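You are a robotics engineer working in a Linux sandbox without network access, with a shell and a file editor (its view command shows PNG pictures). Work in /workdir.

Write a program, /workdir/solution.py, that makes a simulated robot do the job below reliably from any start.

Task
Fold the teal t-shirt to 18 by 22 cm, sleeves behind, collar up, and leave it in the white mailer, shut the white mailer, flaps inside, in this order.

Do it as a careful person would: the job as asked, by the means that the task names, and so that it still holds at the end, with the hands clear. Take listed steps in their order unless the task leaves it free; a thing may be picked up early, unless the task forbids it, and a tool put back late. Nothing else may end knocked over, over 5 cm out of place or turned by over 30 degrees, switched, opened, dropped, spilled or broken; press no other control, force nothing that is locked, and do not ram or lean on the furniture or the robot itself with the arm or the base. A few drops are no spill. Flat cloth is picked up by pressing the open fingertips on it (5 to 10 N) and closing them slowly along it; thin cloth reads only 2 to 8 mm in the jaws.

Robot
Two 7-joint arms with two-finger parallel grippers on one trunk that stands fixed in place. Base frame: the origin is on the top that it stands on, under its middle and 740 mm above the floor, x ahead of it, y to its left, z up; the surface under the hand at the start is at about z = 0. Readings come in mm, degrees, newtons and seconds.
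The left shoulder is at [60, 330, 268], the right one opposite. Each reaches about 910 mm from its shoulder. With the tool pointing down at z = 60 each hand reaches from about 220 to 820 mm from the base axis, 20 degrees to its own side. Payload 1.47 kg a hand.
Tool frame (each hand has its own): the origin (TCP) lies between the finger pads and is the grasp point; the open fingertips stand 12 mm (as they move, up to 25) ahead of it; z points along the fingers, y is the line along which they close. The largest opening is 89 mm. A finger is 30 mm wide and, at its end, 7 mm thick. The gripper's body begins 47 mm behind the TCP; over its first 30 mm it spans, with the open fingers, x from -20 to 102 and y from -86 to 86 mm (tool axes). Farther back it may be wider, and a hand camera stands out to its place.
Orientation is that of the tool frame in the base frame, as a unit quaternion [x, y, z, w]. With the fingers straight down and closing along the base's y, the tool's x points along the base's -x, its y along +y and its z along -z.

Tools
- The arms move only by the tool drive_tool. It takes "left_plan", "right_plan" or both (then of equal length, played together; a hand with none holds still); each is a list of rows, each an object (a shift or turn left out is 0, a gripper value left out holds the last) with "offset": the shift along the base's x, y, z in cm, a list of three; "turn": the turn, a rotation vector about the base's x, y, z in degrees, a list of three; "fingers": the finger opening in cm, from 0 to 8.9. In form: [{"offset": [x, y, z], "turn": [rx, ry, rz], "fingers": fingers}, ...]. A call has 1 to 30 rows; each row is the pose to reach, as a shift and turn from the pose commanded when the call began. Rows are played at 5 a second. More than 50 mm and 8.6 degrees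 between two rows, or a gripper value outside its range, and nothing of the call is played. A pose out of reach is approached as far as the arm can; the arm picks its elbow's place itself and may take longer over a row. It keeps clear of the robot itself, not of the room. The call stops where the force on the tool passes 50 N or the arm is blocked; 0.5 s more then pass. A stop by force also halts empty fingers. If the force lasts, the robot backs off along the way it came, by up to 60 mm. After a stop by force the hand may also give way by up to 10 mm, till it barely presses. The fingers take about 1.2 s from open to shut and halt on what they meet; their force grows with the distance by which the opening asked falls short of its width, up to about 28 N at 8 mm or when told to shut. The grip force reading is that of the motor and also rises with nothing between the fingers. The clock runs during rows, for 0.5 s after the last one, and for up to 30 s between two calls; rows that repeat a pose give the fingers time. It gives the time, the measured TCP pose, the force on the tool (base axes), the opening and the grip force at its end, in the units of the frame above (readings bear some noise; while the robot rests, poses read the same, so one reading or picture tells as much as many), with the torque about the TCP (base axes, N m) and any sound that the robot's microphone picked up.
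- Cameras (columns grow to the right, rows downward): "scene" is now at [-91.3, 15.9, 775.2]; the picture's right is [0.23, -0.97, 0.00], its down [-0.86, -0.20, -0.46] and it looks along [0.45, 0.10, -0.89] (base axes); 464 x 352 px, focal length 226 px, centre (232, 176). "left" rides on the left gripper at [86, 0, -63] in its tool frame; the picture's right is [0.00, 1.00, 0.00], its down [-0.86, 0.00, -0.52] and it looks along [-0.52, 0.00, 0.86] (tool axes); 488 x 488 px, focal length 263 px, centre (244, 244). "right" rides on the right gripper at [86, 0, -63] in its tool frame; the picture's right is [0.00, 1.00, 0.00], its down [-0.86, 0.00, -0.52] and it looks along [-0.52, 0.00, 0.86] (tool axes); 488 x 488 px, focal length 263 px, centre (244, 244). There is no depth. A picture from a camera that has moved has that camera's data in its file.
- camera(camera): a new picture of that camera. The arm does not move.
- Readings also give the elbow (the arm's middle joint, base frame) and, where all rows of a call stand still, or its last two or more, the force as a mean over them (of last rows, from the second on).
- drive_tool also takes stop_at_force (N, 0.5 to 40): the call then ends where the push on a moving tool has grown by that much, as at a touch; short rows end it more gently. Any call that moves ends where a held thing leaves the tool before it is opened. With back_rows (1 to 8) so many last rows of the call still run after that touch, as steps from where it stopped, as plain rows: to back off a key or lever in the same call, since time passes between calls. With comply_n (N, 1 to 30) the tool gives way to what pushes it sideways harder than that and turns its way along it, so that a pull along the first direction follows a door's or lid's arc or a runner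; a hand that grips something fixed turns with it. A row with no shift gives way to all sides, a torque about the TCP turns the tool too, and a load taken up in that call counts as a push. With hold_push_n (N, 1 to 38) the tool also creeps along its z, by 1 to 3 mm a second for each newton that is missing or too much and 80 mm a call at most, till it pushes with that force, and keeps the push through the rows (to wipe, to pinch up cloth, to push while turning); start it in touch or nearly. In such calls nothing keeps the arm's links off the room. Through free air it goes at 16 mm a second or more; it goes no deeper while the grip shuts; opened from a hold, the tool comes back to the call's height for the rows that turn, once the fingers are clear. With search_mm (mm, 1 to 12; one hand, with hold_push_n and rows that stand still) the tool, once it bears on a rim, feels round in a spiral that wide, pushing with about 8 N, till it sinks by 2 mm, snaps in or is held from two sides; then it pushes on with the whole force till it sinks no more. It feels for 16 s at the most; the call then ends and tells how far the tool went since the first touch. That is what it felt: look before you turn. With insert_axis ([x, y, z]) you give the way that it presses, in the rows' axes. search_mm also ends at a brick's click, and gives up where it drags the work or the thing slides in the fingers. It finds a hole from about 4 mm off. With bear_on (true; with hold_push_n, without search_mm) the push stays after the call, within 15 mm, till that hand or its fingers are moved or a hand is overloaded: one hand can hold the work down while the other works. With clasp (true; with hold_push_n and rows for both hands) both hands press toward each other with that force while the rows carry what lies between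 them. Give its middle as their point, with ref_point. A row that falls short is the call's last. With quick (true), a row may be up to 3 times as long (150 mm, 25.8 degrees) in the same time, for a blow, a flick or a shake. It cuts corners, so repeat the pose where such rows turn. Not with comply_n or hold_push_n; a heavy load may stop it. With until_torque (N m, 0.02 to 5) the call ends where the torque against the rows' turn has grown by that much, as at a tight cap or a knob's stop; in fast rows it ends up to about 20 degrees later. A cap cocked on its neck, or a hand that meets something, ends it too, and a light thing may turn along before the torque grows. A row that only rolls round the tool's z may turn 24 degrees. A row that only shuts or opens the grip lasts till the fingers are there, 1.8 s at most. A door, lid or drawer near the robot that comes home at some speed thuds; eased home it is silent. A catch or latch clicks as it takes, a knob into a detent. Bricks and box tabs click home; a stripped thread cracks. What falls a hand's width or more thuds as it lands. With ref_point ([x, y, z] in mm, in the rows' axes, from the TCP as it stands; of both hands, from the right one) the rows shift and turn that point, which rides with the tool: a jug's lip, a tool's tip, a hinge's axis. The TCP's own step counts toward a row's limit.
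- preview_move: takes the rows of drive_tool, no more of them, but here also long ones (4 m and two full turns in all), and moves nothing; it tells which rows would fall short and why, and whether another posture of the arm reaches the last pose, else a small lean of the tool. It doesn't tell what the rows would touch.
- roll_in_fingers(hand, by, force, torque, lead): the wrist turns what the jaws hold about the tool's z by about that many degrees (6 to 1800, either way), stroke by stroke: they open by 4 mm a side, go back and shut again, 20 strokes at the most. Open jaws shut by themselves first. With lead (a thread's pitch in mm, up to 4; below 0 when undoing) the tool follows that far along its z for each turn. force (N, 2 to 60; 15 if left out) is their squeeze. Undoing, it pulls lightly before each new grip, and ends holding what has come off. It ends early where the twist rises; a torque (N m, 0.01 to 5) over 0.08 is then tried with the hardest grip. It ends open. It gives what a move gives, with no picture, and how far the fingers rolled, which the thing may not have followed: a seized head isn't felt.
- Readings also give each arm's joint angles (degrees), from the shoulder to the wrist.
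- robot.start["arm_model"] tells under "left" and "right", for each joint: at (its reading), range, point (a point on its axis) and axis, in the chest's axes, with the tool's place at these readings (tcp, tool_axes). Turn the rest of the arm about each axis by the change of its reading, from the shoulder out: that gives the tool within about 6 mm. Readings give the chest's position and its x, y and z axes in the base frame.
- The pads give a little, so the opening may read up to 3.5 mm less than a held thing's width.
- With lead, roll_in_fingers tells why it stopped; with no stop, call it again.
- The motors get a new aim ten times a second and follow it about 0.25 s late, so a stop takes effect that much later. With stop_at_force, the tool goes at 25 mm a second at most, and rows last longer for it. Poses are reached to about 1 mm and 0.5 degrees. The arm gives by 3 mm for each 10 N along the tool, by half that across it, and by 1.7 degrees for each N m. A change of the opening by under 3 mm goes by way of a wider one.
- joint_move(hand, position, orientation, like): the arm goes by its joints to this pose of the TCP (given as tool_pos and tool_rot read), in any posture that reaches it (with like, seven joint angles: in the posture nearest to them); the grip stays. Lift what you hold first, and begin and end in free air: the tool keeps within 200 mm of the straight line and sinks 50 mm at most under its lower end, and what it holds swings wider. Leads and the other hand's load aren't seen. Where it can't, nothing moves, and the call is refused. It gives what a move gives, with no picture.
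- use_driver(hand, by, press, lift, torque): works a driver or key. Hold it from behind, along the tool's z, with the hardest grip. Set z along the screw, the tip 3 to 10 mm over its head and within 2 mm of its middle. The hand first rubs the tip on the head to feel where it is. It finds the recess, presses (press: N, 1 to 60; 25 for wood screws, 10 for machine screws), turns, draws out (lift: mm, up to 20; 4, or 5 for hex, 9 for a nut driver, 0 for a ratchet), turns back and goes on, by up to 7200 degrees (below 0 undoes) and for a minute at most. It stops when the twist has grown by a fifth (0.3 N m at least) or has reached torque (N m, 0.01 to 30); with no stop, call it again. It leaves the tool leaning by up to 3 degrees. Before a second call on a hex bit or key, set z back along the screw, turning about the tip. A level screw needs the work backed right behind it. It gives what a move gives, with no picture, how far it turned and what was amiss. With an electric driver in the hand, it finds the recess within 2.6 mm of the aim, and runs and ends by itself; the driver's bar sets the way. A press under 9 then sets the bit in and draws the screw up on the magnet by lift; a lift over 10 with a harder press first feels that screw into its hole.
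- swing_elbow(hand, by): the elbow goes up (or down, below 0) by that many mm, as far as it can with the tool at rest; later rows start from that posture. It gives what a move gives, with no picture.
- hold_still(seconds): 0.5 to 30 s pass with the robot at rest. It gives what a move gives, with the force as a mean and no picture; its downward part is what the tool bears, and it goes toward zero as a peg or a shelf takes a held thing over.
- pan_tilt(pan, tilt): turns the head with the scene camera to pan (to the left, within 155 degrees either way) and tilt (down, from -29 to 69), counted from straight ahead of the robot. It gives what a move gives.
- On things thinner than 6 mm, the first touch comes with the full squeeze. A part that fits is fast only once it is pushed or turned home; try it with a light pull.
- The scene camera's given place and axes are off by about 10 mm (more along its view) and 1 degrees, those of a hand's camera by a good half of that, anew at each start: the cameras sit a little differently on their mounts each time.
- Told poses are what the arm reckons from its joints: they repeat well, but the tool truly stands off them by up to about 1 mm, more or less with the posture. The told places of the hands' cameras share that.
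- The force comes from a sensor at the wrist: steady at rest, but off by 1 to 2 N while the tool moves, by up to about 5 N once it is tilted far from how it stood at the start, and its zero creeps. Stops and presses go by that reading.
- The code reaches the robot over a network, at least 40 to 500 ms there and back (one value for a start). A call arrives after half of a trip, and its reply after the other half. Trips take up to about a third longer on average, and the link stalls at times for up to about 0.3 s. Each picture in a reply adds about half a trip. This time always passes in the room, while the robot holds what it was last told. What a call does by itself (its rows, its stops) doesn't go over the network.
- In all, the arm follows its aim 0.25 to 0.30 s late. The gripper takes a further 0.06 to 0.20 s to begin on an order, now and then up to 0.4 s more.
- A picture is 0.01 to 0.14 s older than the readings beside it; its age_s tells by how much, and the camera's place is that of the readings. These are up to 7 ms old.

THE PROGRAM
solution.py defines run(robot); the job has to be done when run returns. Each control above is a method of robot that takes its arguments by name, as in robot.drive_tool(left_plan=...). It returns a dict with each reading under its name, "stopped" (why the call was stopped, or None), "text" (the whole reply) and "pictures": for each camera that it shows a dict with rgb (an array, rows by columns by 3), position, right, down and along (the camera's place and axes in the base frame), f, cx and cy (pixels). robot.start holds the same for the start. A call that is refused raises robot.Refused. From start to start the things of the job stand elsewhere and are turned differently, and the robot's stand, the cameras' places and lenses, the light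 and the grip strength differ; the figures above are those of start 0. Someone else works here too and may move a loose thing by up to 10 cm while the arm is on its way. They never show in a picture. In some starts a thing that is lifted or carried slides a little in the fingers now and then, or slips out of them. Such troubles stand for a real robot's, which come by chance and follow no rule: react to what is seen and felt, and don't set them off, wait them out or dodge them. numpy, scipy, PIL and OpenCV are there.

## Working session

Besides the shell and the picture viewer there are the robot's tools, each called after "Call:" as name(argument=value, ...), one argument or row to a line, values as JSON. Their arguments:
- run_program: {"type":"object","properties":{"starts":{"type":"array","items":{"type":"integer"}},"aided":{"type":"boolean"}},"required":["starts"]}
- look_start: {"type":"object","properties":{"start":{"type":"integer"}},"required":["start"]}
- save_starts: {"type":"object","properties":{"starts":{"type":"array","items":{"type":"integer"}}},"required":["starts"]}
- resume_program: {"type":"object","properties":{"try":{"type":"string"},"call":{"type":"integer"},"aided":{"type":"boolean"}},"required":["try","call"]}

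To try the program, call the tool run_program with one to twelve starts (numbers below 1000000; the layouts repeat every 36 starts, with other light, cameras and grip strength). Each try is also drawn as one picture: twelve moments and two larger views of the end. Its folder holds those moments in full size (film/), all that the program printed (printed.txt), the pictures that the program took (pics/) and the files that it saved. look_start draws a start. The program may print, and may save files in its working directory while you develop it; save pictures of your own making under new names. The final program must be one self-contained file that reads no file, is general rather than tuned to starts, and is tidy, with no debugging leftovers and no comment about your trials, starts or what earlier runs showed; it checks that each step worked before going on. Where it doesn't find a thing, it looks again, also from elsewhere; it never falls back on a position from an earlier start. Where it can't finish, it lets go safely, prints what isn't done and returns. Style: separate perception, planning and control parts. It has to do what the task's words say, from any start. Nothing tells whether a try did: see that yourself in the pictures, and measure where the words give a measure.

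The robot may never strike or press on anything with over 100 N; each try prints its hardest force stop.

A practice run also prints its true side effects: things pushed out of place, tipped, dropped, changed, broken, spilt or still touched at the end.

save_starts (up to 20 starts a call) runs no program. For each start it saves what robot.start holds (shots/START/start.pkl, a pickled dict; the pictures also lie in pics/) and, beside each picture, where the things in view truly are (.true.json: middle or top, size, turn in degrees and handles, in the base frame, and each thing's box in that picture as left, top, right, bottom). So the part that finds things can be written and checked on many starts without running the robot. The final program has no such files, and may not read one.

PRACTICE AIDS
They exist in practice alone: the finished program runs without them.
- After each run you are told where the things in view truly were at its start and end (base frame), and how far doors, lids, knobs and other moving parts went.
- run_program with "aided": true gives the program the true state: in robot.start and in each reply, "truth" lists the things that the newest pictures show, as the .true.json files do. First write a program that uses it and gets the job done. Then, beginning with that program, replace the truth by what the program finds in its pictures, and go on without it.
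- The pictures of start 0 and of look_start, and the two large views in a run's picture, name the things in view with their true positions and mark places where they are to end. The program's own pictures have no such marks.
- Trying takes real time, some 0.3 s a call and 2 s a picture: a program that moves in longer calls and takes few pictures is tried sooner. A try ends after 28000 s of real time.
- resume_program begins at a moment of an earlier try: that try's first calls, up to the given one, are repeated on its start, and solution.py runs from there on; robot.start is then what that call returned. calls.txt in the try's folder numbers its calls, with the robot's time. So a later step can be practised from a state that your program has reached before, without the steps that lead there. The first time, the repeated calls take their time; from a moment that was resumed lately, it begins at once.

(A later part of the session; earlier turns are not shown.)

```bash
cd /workdir; ls dev runs | head -100; wc -l dev/*.py solution.py; cat dev/core.py
```

```text
dev:
base.py
base2.py
c1.py
c2.py
c3.py
cl.sh
core.py
dbg.py
e1.py
e2.py
e3.py
e4.py
e5.py
e6.py
e7.py
e8.py
e9.py
fit.py
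kin.py
lg.sh
mbase.py
ml.py
mock.py
mont.py
pm.py
rect.py
sw.py
tfit.py
them.py
util.py

runs:
002_start1
004_start6
005_start2
006_start1
006_start10
006_start3
006_start4
006_start5
006_start8
007_start10
007_start11
007_start6
007_start8
008_start10
008_start11
008_start6
008_start8
009_start10
009_start11
009_start6
009_start8
010_start10
010_start11
010_start6
010_start8
011_start11
011_start6
011_start8
012_start11
012_start6
013_start0
013_start2
013_start4
013_start5
014_start0
014_start1
014_start3
014_start5
    55 dev/base.py
    80 dev/base2.py
    90 dev/c1.py
   298 dev/c2.py
   354 dev/c3.py
   195 dev/core.py
    23 dev/dbg.py
    16 dev/e1.py
    19 dev/e2.py
    17 dev/e3.py
    71 dev/e4.py
    52 dev/e5.py
    43 dev/e6.py
    30 dev/e7.py
    58 dev/e8.py
    70 dev/e9.py
   133 dev/fit.py
    47 dev/kin.py
    29 dev/mbase.py
    15 dev/ml.py
    50 dev/mock.py
    11 dev/mont.py
    12 dev/pm.py
    26 dev/rect.py
    17 dev/sw.py
    15 dev/tfit.py
    25 dev/them.py
    21 dev/util.py
   705 solution.py
  2577 total
import numpy as np
import cv2
from scipy import ndimage as ndi
from scipy.optimize import least_squares
from scipy.spatial.transform import Rotation as Rot

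HANDS = ('left', 'right')
SHOULDER = {'left': np.array([60., 330., 268.]), 'right': np.array([60., -330., 268.])}
SIDE = {'left': 1, 'right': -1}
UP = np.array([0., 0., 1.])
TIP = 24.0


def unit(v):
    v = np.asarray(v, float)
    return v / max(np.linalg.norm(v), 1e-9)


def heading(v):
    return np.degrees(np.arctan2(v[1], v[0]))


def direction(angle):
    return np.array([np.cos(np.radians(angle)), np.sin(np.radians(angle))])


def spin(axis, angle):
    return Rot.from_rotvec(unit(axis) * np.radians(angle))


def frame(z, x):
    z = unit(z)
    x = unit(x - z * (np.asarray(x, float) @ z))
    return Rot.from_matrix(np.c_[x, np.cross(z, x), z])


def down(camera):
    """Fingers straight down, the hand camera standing out toward the given heading."""
    return frame(-UP, np.r_[direction(camera), 0])


def posture(hand, pos, rot):
    """Shoulder-to-wrist distance and the elbow's x for a tool pose (arm in one upright plane)."""
    z = rot.apply(UP)
    back = np.asarray(pos, float) - 247 * z - SHOULDER[hand]
    out = unit(np.r_[back[:2], 0])
    wrist = back - 76 * unit(np.cross(z, np.cross(UP, out)))
    d = np.linalg.norm(wrist)
    rise = np.arctan2(wrist[2], wrist @ out) + np.arccos(np.clip((297 ** 2 + d * d - 351 ** 2) / (2 * 297 * d), -1, 1))
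    return d, SHOULDER[hand][0] + 297 * np.cos(rise) * out[0]


def reaching(hand, pos, camera, axis=None):
    """The most upright tool orientation, leaning about the given axis, with which the arm reaches pos at ease."""
    base = down(camera)
    if axis is None:
        axis = np.cross(np.asarray(pos, float) - SHOULDER[hand], UP)
    best = None
    for lean in sorted(np.arange(-85, 86, 2.5), key=abs):
        rot = spin(axis, lean) * base
        d, elbow = posture(hand, pos, rot)
        miss = max(d - 610, 0) + max(165 - d, 0) + max(-25 - elbow, 0)
        if miss == 0:
            return rot
        if best is None or miss < best[0]:
            best = miss, rot
    return best[1]


def eased(hand, pos, rot):
    """The orientation, leant inward as far as it takes to keep the elbow from swinging back."""
    axis = np.cross(UP, pos - SHOULDER[hand])
    for lean in range(60):
        leant = spin(axis, lean) * rot
        if posture(hand, pos, leant)[1] > -40:
            return leant
    return rot


def between(a, b, part):
    return a[0] + (b[0] - a[0]) * part, Rot.from_rotvec((b[1] * a[1].inv()).as_rotvec() * part) * a[1]


def rows_needed(a, b, step, turn):
    return int(np.ceil(max(np.linalg.norm(b[0] - a[0]) / step, np.degrees((b[1] * a[1].inv()).magnitude()) / turn, 1) - 1e-6))


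class Arms:
    def __init__(self, robot):
        self.robot = robot
        self.last = robot.start
        self.pos, self.rot = {}, {}
        self.sync()

    def sync(self, hands=HANDS):
        for h in hands:
            self.pos[h] = np.array(self.last[h + '_tool_pos'], float)
            self.rot[h] = Rot.from_quat(self.last[h + '_tool_rot'])

    def move(self, left=None, right=None, step=45, quick=False, tag='', **options):
        """Each hand gets a list of waypoints (position, orientation, opening, rows); None keeps a value."""
        routes = {h: r for h, r in (('left', left), ('right', right)) if r is not None}
        turn = 8.3
        if quick:
            step, turn = 90, 17
            options['quick'] = True
        now = {h: (self.pos[h], self.rot[h]) for h in routes}
        rows = {h: [] for h in routes}
        for i in range(max(map(len, routes.values()))):
            n, goal, opening = 1, {}, {}
            for h, route in routes.items():
                pos, rot, opening[h], least = (tuple(route[i] if i < len(route) else ()) + (None,) * 4)[:4]
                goal[h] = now[h][0] if pos is None else np.array(pos, float), now[h][1] if rot is None else rot
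                n = max(n, least or 1, rows_needed(now[h], goal[h], step, turn))
            start = now
            for k in range(1, n + 1):
                aim = {h: between(start[h], goal[h], k / n) for h in routes}
                aim = {h: (p, eased(h, p, r)) for h, (p, r) in aim.items()}
                m = max(rows_needed(now[h], aim[h], 1.01 * step, 1.02 * turn) for h in routes)
                for h in routes:
                    rows[h] += [(*between(now[h], aim[h], j / m), opening[h]) for j in range(1, m + 1)]
                now = aim
        total = len(next(iter(rows.values())))
        for a in range(0, total, 30):
            plans = {h + '_plan': [self._row(h, *r) for r in rows[h][a:a + 30]] for h in rows}
            self.last = self.robot.drive_tool(**plans, **options)
            brief(self.last, tag)
            if self.last['stopped']:
                self.sync(rows)
                return False
            for h in rows:
                self.pos[h], self.rot[h] = rows[h][a:a + 30][-1][:2]
        return True

    def _row(self, hand, pos, rot, opening):
        row = {'offset': ((pos - self.pos[hand]) / 10).tolist(),
               'turn': (rot * self.rot[hand].inv()).as_rotvec(degrees=True).tolist()}
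        if opening is not None:
            row['fingers'] = opening / 10
        return row

    def joint_move(self, hand, pos, rot, like):
        self.last = self.robot.joint_move(hand=hand, position=[float(v) for v in pos], orientation=rot.as_quat().tolist(), like=like)
        brief(self.last, 'joint')
        self.sync([hand])

    def settle_elbow(self, hand):
        """Undo the twist that long moves leave in the upper arm."""
        q = np.array(self.last[hand + '_joint angles'], float)
        if abs(q[2]) > 25:
            az = SIDE[hand] * -heading(self.pos[hand] - SHOULDER[hand])
            roll = az + SIDE[hand] * heading(self.rot[hand].apply([1, 0, 0]))
            self.joint_move(hand, self.pos[hand], self.rot[hand], [az, -25, 0, q[3], 0, 90, roll])

    def opening(self, hand):
        return self.last[hand + '_opening']

    def look(self, camera, tag=''):
        r = self.robot.camera(camera=camera)
        keep(r, camera, tag, self)
        return r['pictures'][camera]


def project(pic, points):
    d = np.asarray(points, float) - pic['position']
    z = np.maximum(d @ pic['along'], 1.0)
    return np.stack([pic['cx'] + pic['f'] * (d @ pic['right']) / z, pic['cy'] + pic['f'] * (d @ pic['down']) / z], -1)


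def teal(rgb):
    f = cv2.GaussianBlur(rgb.astype(np.float32), (0, 0), 0.8) + 3
    r, g, b = f[..., 0], f[..., 1], f[..., 2]
    return ((g - r) / (g + r) > 0.17) & (b / g > 0.7) & (b / g < 1.3)


def largest(mask):
    labels, n = ndi.label(mask)
    if n == 0:
        return mask
    return labels == 1 + np.argmax(ndi.sum(mask, labels, range(1, n + 1)))


CELL = 2.0
ORIGIN = np.array([-40., -520.])
GRID = np.stack(np.meshgrid(np.arange(310), np.arange(420), indexing='ij'), -1) * CELL + ORIGIN


def resample(pic, points, image):
    uv = project(pic, points).astype(np.float32) - 0.5
    return cv2.remap(image, uv[..., 0], uv[..., 1], cv2.INTER_LINEAR)


def shirt_map(pic, z=4):
    pts = np.dstack([GRID, np.full(GRID.shape[:2], float(z))])
    return ndi.binary_fill_holes(largest(resample(pic, pts, teal(pic['rgb']).astype(np.float32)) > 0.5))
```

```bash
cd /workdir; cat dev/dbg.py dev/fit.py dev/c3.py; cat dev/cl.sh
```

```text
import time, pickle
T0 = time.time(); REC = []; LOG = open('log.txt', 'w'); NP = [0]; TRUTH = {}
def log(*a):
    print(*a, file=LOG, flush=True)
def i3(v): return ','.join('%.0f' % x for x in v)
def brief(r, tag=''):
    log('%s t%.0f %s' % (tag, r['time_s'], (r['stopped'] or '')[:80]), *['%s %s F%s o%.1f' % (h[0].upper(), i3(r[h + '_tool_pos']), i3(r[h + '_force']), r[h + '_opening']) for h in HANDS], 'real%.0f' % (time.time() - T0))
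    REC.append({k: v for k, v in r.items() if k not in ('pictures', 'truth')}); pickle.dump(REC, open('rec.pkl', 'wb'))
    for l in r['text'].split('\n'):
        if 'reach' in l or 'leant' in l: log('   !!', l[:200])
def keep(r, cam, tag, arms):
    NP[0] += 1
    for t in r.get('truth') or []: TRUTH[t['name']] = t
    s = [t for t in r.get('truth') or [] if 'shirt' in t['name']]
    m = {t['name'].replace('white mailer', '').strip(): t for t in r.get('truth') or [] if 'mailer' in t['name']}
    log('PIC', NP[0], cam, tag, *(['|'.join(i3(c) for c in s[0]['own_corners']), 'neck', i3(s[0]['neck']), 'open', s[0]['lies_open'], 'top', s[0]['top_z']] if s else []),
        *['%s %.0f' % (k, m[k]['now']) for k in ('lid', 'tuck flap', 'left lid wing', 'right lid wing') if k in m and abs(m[k]['now']) > 1], *(['box', i3(m['']['centre']), m['']['yaw']] if '' in m else []))
    pickle.dump({'pic': r['pictures'][cam], 'truth': r.get('truth'), 'read': {k: v for k, v in arms.last.items() if k not in ('pictures', 'truth')}}, open('p%02d_%s_%s.pkl' % (NP[0], cam, tag), 'wb'))
def which(robot):
    f = robot.start['pictures']['scene']['f']
    return {226.2: 0, 194.1: 1, 238.8: 2, 217.0: 3, 186.9: 4, 191.2: 5, 178.8: 6, 196.9: 7, 200.3: 8, 176.9: 9, 230.5: 10, 203.9: 11}.get(round(f, 1), -1)


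# The flat shirt: u across from its middle line, v down from the collar's tips.
HALF = np.array([[0, 15], [30, 11], [50, 0], [133, 44], [245, 120], [194, 203], [157, 188], [157, 425]], float)
PATTERN = np.vstack([HALF, HALF[:0:-1] * [-1, 1]])


def along_outline(polygon, n):
    closed = np.vstack([polygon, polygon[:1]])
    s = np.r_[0, np.cumsum(np.linalg.norm(np.diff(closed, axis=0), axis=1))]
    t = np.linspace(0, s[-1], n, endpoint=False)
    return np.c_[np.interp(t, s, closed[:, 0]), np.interp(t, s, closed[:, 1])]


class Field:
    """Signed distance (negative inside) to the edge of a mask on a grid."""

    def __init__(self, mask, origin):
        self.values = CELL * np.where(mask, 0.5 - ndi.distance_transform_edt(mask), ndi.distance_transform_edt(~mask) - 0.5)
        self.origin = origin

    def __call__(self, points, order=1):
        cells = np.moveaxis((np.asarray(points, float) - self.origin) / CELL, -1, 0)
        return ndi.map_coordinates(self.values, cells.reshape(2, -1), order=order, mode='nearest').reshape(cells.shape[1:])


def pattern_field():
    origin = np.array([-400., -150.])
    mask = np.zeros((400, 380), np.uint8)
    cv2.fillPoly(mask, [np.round((PATTERN - origin)[:, ::-1] / CELL * 16).astype(np.int32)], 1, shift=4)
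    return Field(mask > 0, origin)


PATTERN_FIELD = pattern_field()
PATTERN_EDGE = along_outline(PATTERN, 90)
MIDDLE = np.array([0., 205.])


def turn2(points, angle):
    c, s = np.cos(np.radians(angle)), np.sin(np.radians(angle))
    return np.stack([c * points[..., 0] - s * points[..., 1], s * points[..., 0] + c * points[..., 1]], -1)


class Lie:
    """The pattern laid on the table and folded along a line; the cloth lies where normal . p > offset."""

    def __init__(self, x, y, angle, fold_angle, fold_offset):
        self.params = x, y, angle, fold_angle, fold_offset
        self.centre, self.angle = np.stack([x, y], -1), angle
        self.normal, self.offset = direction(fold_angle), fold_offset

    def depth(self, p):
        return p @ self.normal - self.offset

    def mirror(self, p):
        return p - 2 * self.depth(p)[..., None] * self.normal

    def spread(self, q):
        return turn2(np.asarray(q, float) - MIDDLE, self.angle) + self.centre

    def place(self, q):
        p = self.spread(q)
        return p - 2 * np.minimum(self.depth(p), 0)[..., None] * self.normal

    def on_pattern(self, p):
        return turn2(p - self.centre, -self.angle) + MIDDLE

    def misfit(self, outline, field, order=1):
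        layers = np.minimum(PATTERN_FIELD(self.on_pattern(outline), order), PATTERN_FIELD(self.on_pattern(self.mirror(outline)), order))
        return np.concatenate([np.maximum(layers, -self.depth(outline)), np.maximum(field(self.place(PATTERN_EDGE), order), 0)], -1)


def outline_of(mask):
    contour = max(cv2.findContours(mask.astype(np.uint8), cv2.RETR_EXTERNAL, cv2.CHAIN_APPROX_NONE)[0], key=len)
    return contour[:, 0, ::-1] * CELL + ORIGIN


def straight_edges(outline):
    """(normal heading, offset) of the longest sides of the outline's hull."""
    hull = cv2.approxPolyDP(cv2.convexHull(outline.astype(np.float32)), 12, True)[:, 0]
    edges = []
    for a, b in zip(hull, np.roll(hull, -1, 0)):
        normal = turn2(unit(b - a), 90)
        normal = normal if (outline.mean(0) - a) @ normal > 0 else -normal
        edges.append((np.linalg.norm(b - a), heading(normal), a @ normal))
    return [e[1:] for e in sorted(edges, reverse=True)[:4]]


def stitched_edges(pic, outline, field):
    """The middles of those long, straight stretches of the outline that have the hem's seam beside them."""
    shade = np.log(pic['rgb'][..., 1:].sum(-1, dtype=np.float32) + 5)
    corners = cv2.approxPolyDP(outline.astype(np.float32), 12, True)[:, 0]
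    index = [np.argmin(np.linalg.norm(outline - c, axis=1)) for c in corners]
    middles = []
    for i, j in zip(index, np.roll(index, -1)):
        if np.linalg.norm(outline[i] - outline[j]) < 170:
            continue
        edge = ndi.gaussian_filter1d(np.roll(outline, -i, 0)[:(j - i) % len(outline)], 6, axis=0, mode='nearest')
        edge = edge[len(edge) // 8:-len(edge) // 8]
        inward = turn2(unit(edge[-1] - edge[0]), 90)
        inward *= -np.sign(field(edge + 6 * inward).mean())
        band = edge[:, None] + np.arange(4., 28)[:, None] * inward
        profile = resample(pic, np.dstack([band, np.full(band.shape[:2], 4.)]), shade).mean(0)
        if (np.minimum(profile[:-10], profile[10:]) - profile[5:-5]).max() > 0.05:
            middles.append(edge.mean(0))
    return middles


def penalty(misfit):
    return np.log1p((misfit / 8) ** 2).mean(-1)


def fit_lie(pic, mask):
    outline = outline_of(mask)
    field, edge = Field(mask, ORIGIN), along_outline(outline, 110)
    centre = GRID[mask].mean(0)
    seams = stitched_edges(pic, outline, field)
    found = []
    for fold_angle, fold_offset in straight_edges(outline):
        normal = direction(fold_angle)
        depth = centre @ normal - fold_offset
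        side, inward, angle = [g.ravel() for g in np.meshgrid(np.arange(-75, 76, 15.), np.arange(-depth, 16, 15.), np.arange(0, 360, 6.))]
        xy = centre + side[:, None] * turn2(normal, 90) + inward[:, None] * normal
        cost = np.log1p((Lie(xy[:, :1], xy[:, 1:], angle[:, None], fold_angle, fold_offset).misfit(edge[::2], field, 0) / 16) ** 2).mean(-1)
        for _ in range(3):
            i = np.argmin(cost)
            cost[np.abs((angle - angle[i] + 180) % 360 - 180) < 20] = np.inf
            best = least_squares(lambda v: Lie(*v).misfit(edge, field), [*xy[i], angle[i], fold_angle, fold_offset],
                                 loss='cauchy', f_scale=8, x_scale=[4, 4, 1, 1, 4], max_nfev=25)
            lie = Lie(*best.x)
            agrees = any(np.linalg.norm(lie.place([0, HALF[-1, 1]]) - m) < 70 for m in seams)
            found.append((penalty(best.fun) + (0.3 if seams and not agrees else 0), lie))
    return sorted(found, key=lambda f: f[0])


OTHER = {'left': 'right', 'right': 'left'}
ACROSS = np.array([0., 1., 0.])
PARK = np.array([400., 250., 320.])
VAR = {}


def wrap(angle):
    return (angle + 180) % 360 - 180


def azimuth(hand, p):
    return heading(np.asarray(p)[:2] - SHOULDER[hand][:2])


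def wrist_limit(hand, p, camera):
    az = azimuth(hand, p)
    return az + np.clip(camera - az, -160, 160)


def at(hand, pos, camera=None, opening=None, rows=None, axis=None):
    camera = wrist_limit(hand, pos, 90 * SIDE[hand] if camera is None else camera)
    return pos, reaching(hand, pos, camera, axis), opening, rows


def pinch(A, spots, o=44, **others):
    routes = {}
    for h, (p, cam) in spots.items():
        R = reaching(h, [p[0], p[1], 25], cam, down(cam).apply(ACROSS))
        z, x = R.apply(UP), R.apply([1, 0, 0])
        g = np.r_[p, 0] - 23 * z + [0, 0, 15 * abs(x[2]) + 0.5 + (44 - o) * 0.08]
        routes[h] = [at(h, [max(p[0], 320), p[1], 180], cam, o), (g + [0, 0, 75], R, o), (g + [0, 0, 25], None, o, 2), (g + [0, 0, 5], None, o, 1), (g, None, o, 2)]
    A.move(tag='down', **routes, **others)
    A.move(tag='shut', **{h: [(None, None, 0)] for h in spots})
    return all(A.opening(h) > 1.2 for h in spots)


def far_tip(mask, root, inset=18):
    P = GRID[mask]
    e = P[np.argmax(np.linalg.norm(P - root, axis=1))]
    u = unit(e - P[np.linalg.norm(P - e, axis=1) < 45].mean(0))
    log('tip', i3(e), u.round(2))
    return e - inset * u, u


def survey(A, tag='top', sweep=(0, 0, 0)):
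    R = spin(ACROSS, -10) * down(0)
    view = np.array([350., -40, 480]) - R.apply([86, 0, -63])
    routes = {}
    for h, goal in (('left', at('left', PARK, 60, 44)), ('right', (view, R, 89))):
        p = A.pos[h]
        if p[2] < 150:
            routes[h] = [(None, None, 44), (p + sweep, None, None, 1 + np.any(sweep)), (p + sweep + [0, 0, 20] - 50 * A.rot[h].apply(UP),),
                         at(h, [max(p[0], 310), p[1] + (20 if h == 'left' else 0), 170], heading(A.rot[h].apply([1, 0, 0]))), goal]
        else:
            routes[h] = [(None, None, 44), (), (), (), goal]
    A.move(tag='survey', **routes)
    for h in HANDS:
        A.settle_elbow(h)
    pic = A.look('right', tag)
    pts = np.dstack([GRID, np.full(GRID.shape[:2], 4.)])
    cloth = largest(resample(pic, pts, teal(pic['rgb']).astype(np.float32)) > 0.5)
    mask = ndi.binary_fill_holes(cloth)
    return pic, mask, (mask & ~cloth).sum() * CELL ** 2


def spread_by_tips(A, mask):
    reach = np.linalg.norm(GRID - SHOULDER['left'][:2], axis=-1)
    ok = mask & (reach > 230) & (reach < 700) & (np.linalg.norm(GRID - SHOULDER['right'][:2], axis=-1) > 150) & (np.linalg.norm(GRID, axis=-1) > 130)
    p, u = far_tip(ok, GRID[mask].mean(0), 22)
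    az = azimuth('left', p)
    if not pinch(A, {'left': (p, wrist_limit('left', p, az + wrap(heading(u) - az)))}, right=[at('right', [360, -540, 330], -90, 44)]):
        return False
    top, end = np.array([350., -290, 530]), np.array([370., 120, 150])
    A.move(tag='trail', left=[at('left', [max(p[0], 300), p[1], 200], 30), at('left', [350, (p[1] + top[1]) / 2, 400]), at('left', top),
                              at('left', top + [0, 15, -40], rows=2), at('left', (top + end) / 2 - [0, 0, 20], rows=6), at('left', end, rows=6), at('left', [390, 200, 140])],
           right=[(), (), (), (), (), at('right', [370, -300, 300], -90, 89), at('right', [370, -220, 270])])
    p, u = far_tip(shirt_map(A.look('right', 'trail')), A.pos['left'][:2])
    if not pinch(A, {'right': (p, wrist_limit('right', p, -90 + np.clip(wrap(heading(u) + 90), -45, 45)))}):
        return False
    A.move(tag='both', left=[at('left', [390, 160, 260], 70), at('left', [400, 110, 400], 70)], right=[at('right', [380, -200, 230], -70), at('right', [400, -280, 400], -70)])
    lay(A, stretch(A, 70), {'left': 70, 'right': -70}, 310)
    return True


def stretch(A, room):
    l, r = A.pos['left'], A.pos['right']
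    A.move(tag='stretch', left=[(l + room * ACROSS,)], right=[(r - room * ACROSS,)], stop_at_force=2.0)
    return A.pos['left'][1] - A.pos['right'][1] - 16


def lay(A, span, cams, depth):
    y = {'left': min(140, span / 2 - 25)}
    y['right'] = y['left'] - span
    x_end = np.interp(y['right'], [-300, -250, -175], [245, 215, 125])
    z = A.pos['left'][2]
    way = [(535, z), (535, 0.72 * depth), (x_end + 190, 95), (x_end + 70, 48), (x_end, 38)]
    A.move(tag='lay', step=40, **{h: [at(h, [x, y[h], z], cams[h], axis=ACROSS if x < 400 else None) for x, z in way] for h in HANDS})


def hold_points(lie, mask):
    """Pinch points on the hem or else on the shoulders that lie free, with their distance over the flat cloth."""
    field, P = Field(mask, ORIGIN), GRID[mask]

    def free(q, out, corner):
        flat = lie.spread(q - 20 * out)
        if abs(lie.depth(flat)) > 45 and PATTERN_FIELD(lie.on_pattern(lie.mirror(flat))[None])[0] < 15:
            return None
        p = lie.place(q)
        n = turn2(out, lie.angle)
        near = P[np.linalg.norm(P - p, axis=1) < 50]
        if len(near) < 40:
            return None
        if abs(lie.depth(flat)) <= 45 and corner:
            n = unit(p - P[np.linalg.norm(P - p, axis=1) < 90].mean(0))
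        elif lie.depth(flat) < 0:
            n = n - 2 * (n @ lie.normal) * lie.normal
        if corner:
            return near[np.argmax(near @ n)] - VAR['corner'] * n
        t = np.arange(-30., 31)
        inside = field(p + t[:, None] * n) < 0
        return p + (t[np.argmin(inside)] - 15) * n if inside[0] and not inside[-1] else None

    hem = [free(HALF[-1] * [s, 1], unit([s, 1]), True) for s in (1, -1)]
    if all(p is not None and p[0] < 492 for p in hem):
        return 'hem', hem[0], hem[1], 2 * HALF[-1, 0] - 35
    found = []
    for s in (1, -1):
        for u in (120, 100, 140, 80, 165):
            q = np.array([s * u, np.interp(u, HALF[2:5, 0], HALF[2:5, 1])])
            p = free(q, unit([s * 0.5, -0.87]), False)
            if p is not None and p[0] < 488:
                found.append((p, q - [s * 8, -13]))
                break
    if len(found) == 2:
        return 'shoulders', found[0][0], found[1][0], np.linalg.norm(found[0][1] - found[1][1])
    return None


def pair_at(centre, turn, span, cams, rows=None):
    d = np.r_[direction(90 + turn), 0] * span / 2
    return {h: at(h, np.asarray(centre, float) + SIDE[h] * d, cams[h] + turn, rows=rows) for h in HANDS}


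def follow(A, pairs, **options):
    return A.move(**{h: [p[h] for p in pairs] for h in HANDS}, **options)


def take_pair(A, left, right, span):
    """Pinch two points, hang the shirt from them in front of the robot; gives the hands' camera headings."""
    turn = wrap(heading(left - right) - 90)
    spots, cams = {}, {}
    for h, p in (('left', left), ('right', right)):
        outward = abs(90 * SIDE[h] + turn - azimuth(h, p)) < 185
        cams[h] = SIDE[h] * (70 if outward else -110)
        spots[h] = p, wrist_limit(h, p, SIDE[h] * (90 if outward else -90) + turn)
    if not pinch(A, spots):
        return None
    mid, gap = (left + right) / 2, min(np.linalg.norm(left - right), span - 20)
    goal = np.array([400., -25])
    legs = [pair_at([*(mid + (goal - mid) * f), z], turn * (1 - g), gap + (span - 20 - gap) * g, cams)
            for f, g, z in ((0.25, 0, 120), (0.7, 0.2, 260), (1, 0.6, 380), (1, 1, 480))]
    follow(A, legs, tag='lift')
    return cams


def swap_hands(A, span, cams):
    legs = [pair_at([360, 10, 460], -45, span, cams), pair_at([335, 50, 410], -90, span, cams), pair_at([335, 50, 230], -90, span, cams),
            pair_at([335, -20, 80], -90, span, cams), pair_at([335, -70, 36], -90, span, cams)]
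    follow(A, legs, tag='turn')
    far, near = A.pos['left'][:2].copy(), A.pos['right'][:2].copy()
    A.move(tag='swap', left=[(None, None, 44), ([*far, 120],), at('left', [440, 120, 170], 0), at('left', [270, 90, 170], 0)],
           right=[(None, None, 44), ([*near, 120],), at('right', [290, -160, 170], -50), at('right', [440, -170, 170], 0)])
    A.look('scene', 'swap')
    return take_pair(A, near + [4, 0], far - [4, 0], span + 10)


def print_faces_robot(A):
    pic = A.look('scene', 'hang')
    cloth = largest(teal(pic['rgb']))
    holes = (ndi.binary_fill_holes(cloth) & ~cloth).sum()
    log('holes', holes, 'of', cloth.sum())
    return holes > 0.006 * cloth.sum()


def missing_area(lie, mask):
    q = np.stack(np.meshgrid(np.arange(-165., 166, 4), np.arange(0., 375, 4)), -1).reshape(-1, 2)
    q = q[PATTERN_FIELD(q) < -10]
    return 16 * (Field(mask, ORIGIN)(lie.spread(q)) > 0).sum()


def carry_over(A, arcs, tag):
    """Each hand brings its pinch from a point over a crease to a point, along a flat arc."""
    routes = {}
    for h, (a, b, cam, height, low) in arcs.items():
        routes[h] = []
        for t in np.linspace(0, np.pi, 13)[1:]:
            p = np.r_[a + (b - a) * (1 - np.cos(t)) / 2, 28 + height * np.sin(t) + (low - 28) * t / np.pi]
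            routes[h].append(at(h, p, cam, axis=down(cam).apply(ACROSS)))
    A.move(tag=tag, **routes)


def refit(lie, mask, keep):
    """Shift and turn the pattern to the part of its edge that has not been folded."""
    field, edge = Field(mask, ORIGIN), along_outline(PATTERN, 300)
    edge = edge[keep(*edge.T)]
    fit = least_squares(lambda v: field(Lie(*v, 0, -1e4).spread(edge)), lie.params[:3], loss='cauchy', f_scale=8, x_scale=[4, 4, 1])
    return Lie(*fit.x, 0, -1e4)


def edge_at(q, v, s):
    return np.percentile(s * q[np.abs(q[:, 1] - v) < 12, 0], 99.5)


def fold_side(A, lie, mask, s, second):
    out = turn2(np.array([s, 0.]), lie.angle)
    q = lie.on_pattern(GRID[mask])
    v_end = np.percentile(q[(s * q[:, 0] > 90), 1], 99.5)
    v_sleeve = max((140, 125, 155, 170), key=lambda v: edge_at(q, v, s) - 0.3 * abs(v - 140))
    log('SIDE', i3(lie.params[:3]), 'end %.0f' % v_end, 'edges', [(v, round(edge_at(q, v, s)), round(edge_at(q, v, -s))) for v in (60, v_sleeve, 220, 300, round(v_end - 28))])
    near = 'left' if out[1] > 0 else 'right'
    spots, arcs = {}, {}
    for h, v in ((near, v_sleeve), (OTHER[near], v_end - 28)):
        u = edge_at(q, v, s) - VAR['inset']
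        half = np.interp(v, [0, 425], VAR['crease'])
        crease = np.clip(2 * half - 4 - edge_at(q, v, -s), half - 15, half + 15) if second else half
        p = lie.spread([s * u, v])
        cam = wrap(2 * (heading(out) + 90)) / 2
        reach = u - 22 - crease
        spots[h] = p, cam
        arcs[h] = p, p - 2 * reach * out, cam, 0.7 * reach, 38
    if not pinch(A, spots):
        log('PINCH FAILED')
    carry_over(A, arcs, 'side')
    A.look('scene', 'side')
    return np.r_[-out * VAR['sweep'], 0]


def strip_frame(lie, mask):
    """The pattern's frame moved to the middle line of the folded strip, with v = 0 at the collar's tips."""
    q = lie.on_pattern(GRID[mask])
    rows = np.arange(70., min(q[:, 1].max() - 30, 360), 20)
    slope, offset = np.polyfit(rows, [(edge_at(q, v, 1) - edge_at(q, v, -1)) / 2 for v in rows], 1)
    top = np.percentile(q[:, 1], 0.1)
    return Lie(*lie.spread([offset + slope * (MIDDLE[1] + top), MIDDLE[1] + top]), lie.angle - np.degrees(np.arctan(slope)), 0, -1e4)


def fold_half(A, lie, mask):
    q = lie.on_pattern(GRID[mask])
    log('HALF', i3(lie.params[:3]), [(v, round(edge_at(q, v, 1)), round(edge_at(q, v, -1))) for v in (60, 140, 220, 300, 360)], 'end %.0f' % q[:, 1].max())
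    back = turn2(np.array([0, -1.]), lie.angle)
    spots, arcs = {}, {}
    for s in (1, -1):
        v = np.percentile(q[np.abs(q[:, 0] - s * 54) < 15, 1], 99.5) - 15
        p = lie.spread([s * 54, v])
        h = 'left' if p[1] > lie.spread([0, v])[1] else 'right'
        cam = wrist_limit(h, p, 90 * SIDE[h] + heading(back))
        reach = v - 22 - 226
        spots[h] = p, cam
        arcs[h] = p, p + 2 * reach * back, cam, 0.8 * reach, 44
    if not pinch(A, spots):
        log('PINCH FAILED')
    carry_over(A, arcs, 'half')
    A.look('scene', 'half')
    return np.r_[back * VAR['sweep'], 0]


def move_mailer(A, box, goal):
    def grip(c, yaw, z):
        return np.r_[np.asarray(c) + 114 * direction(yaw - 90), z], down(yaw)
    c, yaw = box
    A.move(tag='box', left=[(*grip(c, yaw, 250), 60), grip(c, yaw, 120), (*grip(c, yaw, 60), None, 3), (None, None, 0)])
    A.move(tag='slide', step=30, left=[grip(*goal, 60), (None, None, 44), grip(*goal, 140), at('left', [470, goal[0][1], 300], 60)])


def load(A, lie, mask, box, by_collar):
    q = lie.on_pattern(GRID[mask])
    middle = q[np.abs(q[:, 0]) < 15, 1]
    log('STACK', [(v, round(edge_at(q, v, 1)), round(edge_at(q, v, -1))) for v in (60, 120, 180)], 'v %.0f..%.0f' % (q[:, 1].min(), q[:, 1].max()))
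    back = heading(turn2(np.array([0, -1.]), lie.angle))
    if by_collar:
        o = 66
        p, cam = lie.spread([0, middle.min() + o / 2 - 8]), back - 90
    else:
        o = 50
        p, cam = lie.spread([0, middle.max() - o / 2 + 6]), back + 90
    if not pinch(A, {'right': (p, cam)}, o, left=[at('left', [520, 520, 380], 60)]):
        log('PINCH FAILED')
    mid = lie.spread([0, 110])
    A.move(tag='raise', step=30, right=[at('right', [*(p + (mid - p) * 0.3), 110], cam), at('right', [*(p + (mid - p) * 1.2), 270], cam)])
    A.look('scene', 'carry')
    x, y = box[0] - 18, box[1]
    A.move(tag='carry', right=[at('right', [x + 20, y - 150, 310], 0), at('right', [x, y + 80, 310], 0)])
    A.look('scene', 'carry')
    A.move(tag='load', step=25, right=[at('right', [x, y + Y, z], 0) for Y, z in ((85, 225), (65, 185), (10, 125), (-45, 80), (-78, 58))])
    A.look('scene', 'load')
    p = A.pos['right']
    A.move(tag='off', step=25, right=[(None, None, 40), (p + [0, -10, 90],), at('right', [x + 60, y - 150, 260], 0, 89)])
    A.move(tag='view', left=[at('left', [440, y, 380], 0, 89)], right=[at('right', [350, -50, 300], 0)])
    A.look('left', 'box')


def run(robot):
    k = which(robot)
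    VAR.update({0: dict(inset=15, crease=(98, 82), sweep=25, corner=26, collar=True), 1: dict(inset=10, crease=(98, 82), sweep=0, corner=18, collar=False),
                3: dict(inset=10, crease=(95, 90), sweep=25, corner=18, collar=True), 5: dict(inset=15, crease=(95, 90), sweep=25, corner=22, collar=False)}[k])
    A = Arms(robot)
    A.joint_move('right', [330, -100, 380], down(0), [45, -20, -5, 110, 0, 90, 40])
    A.joint_move('left', [420, 330, 420], down(90), [0, -15, 0, 95, 0, 100, 90])
    robot.pan_tilt(pan=10, tilt=52)
    A.look('scene', 'start')
    t = TRUTH['white mailer']
    move_mailer(A, (t['centre'][:2], t['yaw']), ([365, 450], 85))
    sweep = np.zeros(3)
    for cycle in range(5):
        pic, mask, printed = survey(A, sweep=sweep)
        sweep = np.zeros(3)
        cost, lie = fit_lie(pic, mask)[0]
        missing = missing_area(lie, mask)
        hold = hold_points(lie, mask) if cost < 0.75 else None
        log('FIT %.2f' % cost, i3(lie.params), 'print', printed, 'missing', missing, hold)
        if cost < 0.75 and missing < 3000 and printed < 800 and abs(wrap(lie.angle - 90)) < 20:
            break
        if hold is None:
            spread_by_tips(A, mask)
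            continue
        kind, a, b, span = hold
        left, right = (a, b) if a[1] > b[1] else (b, a)
        cams = take_pair(A, left, right, span)
        if cams is None:
            continue
        span = stretch(A, 35)
        if kind == 'hem' and not print_faces_robot(A):
            cams = swap_hands(A, span, cams)
            if cams is None:
                continue
            span = stretch(A, 35)
            print_faces_robot(A)
        lay(A, span, cams, 420)
        sweep = np.array([-VAR['sweep'], 0, 0])
    else:
        return
    lie = refit(lie, mask, lambda u, v: (v < 370) & (abs(u) < 160))
    sweep = fold_side(A, lie, mask, 1, False)
    _, mask, _ = survey(A, 'side1', sweep)
    lie = refit(lie, mask, lambda u, v: (v < 370) & (u < 70) & (u > -160))
    sweep = fold_side(A, lie, mask, -1, True)
    _, mask, _ = survey(A, 'side2', sweep)
    lie = strip_frame(lie, mask)
    sweep = fold_half(A, lie, mask)
    _, mask, _ = survey(A, 'half', sweep)
    move_mailer(A, ([363, 449], 85.5), ([355, 315], 90))
    load(A, lie, mask, [355, 315], VAR['collar'])
#!/bin/bash
# compact log
for d in "$@"; do echo "== $d"; grep -v '^down\|^survey\|^PIC\|^joint\|^box\|^slide\|^hang\|^trail\|^both\|^lift\|^tip' $d/log.txt | sed -e 's/stopped in row [0-9]* (\([a-z]*\) hand): the force on the tool changed by as much as was as/FS/' -e 's/ real[0-9]*//' -e 's/array(//g; s/np.float64//g; s/\([0-9]\.[0-9][0-9]\)[0-9]*/\1/g' | cut -c1-150; done
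```

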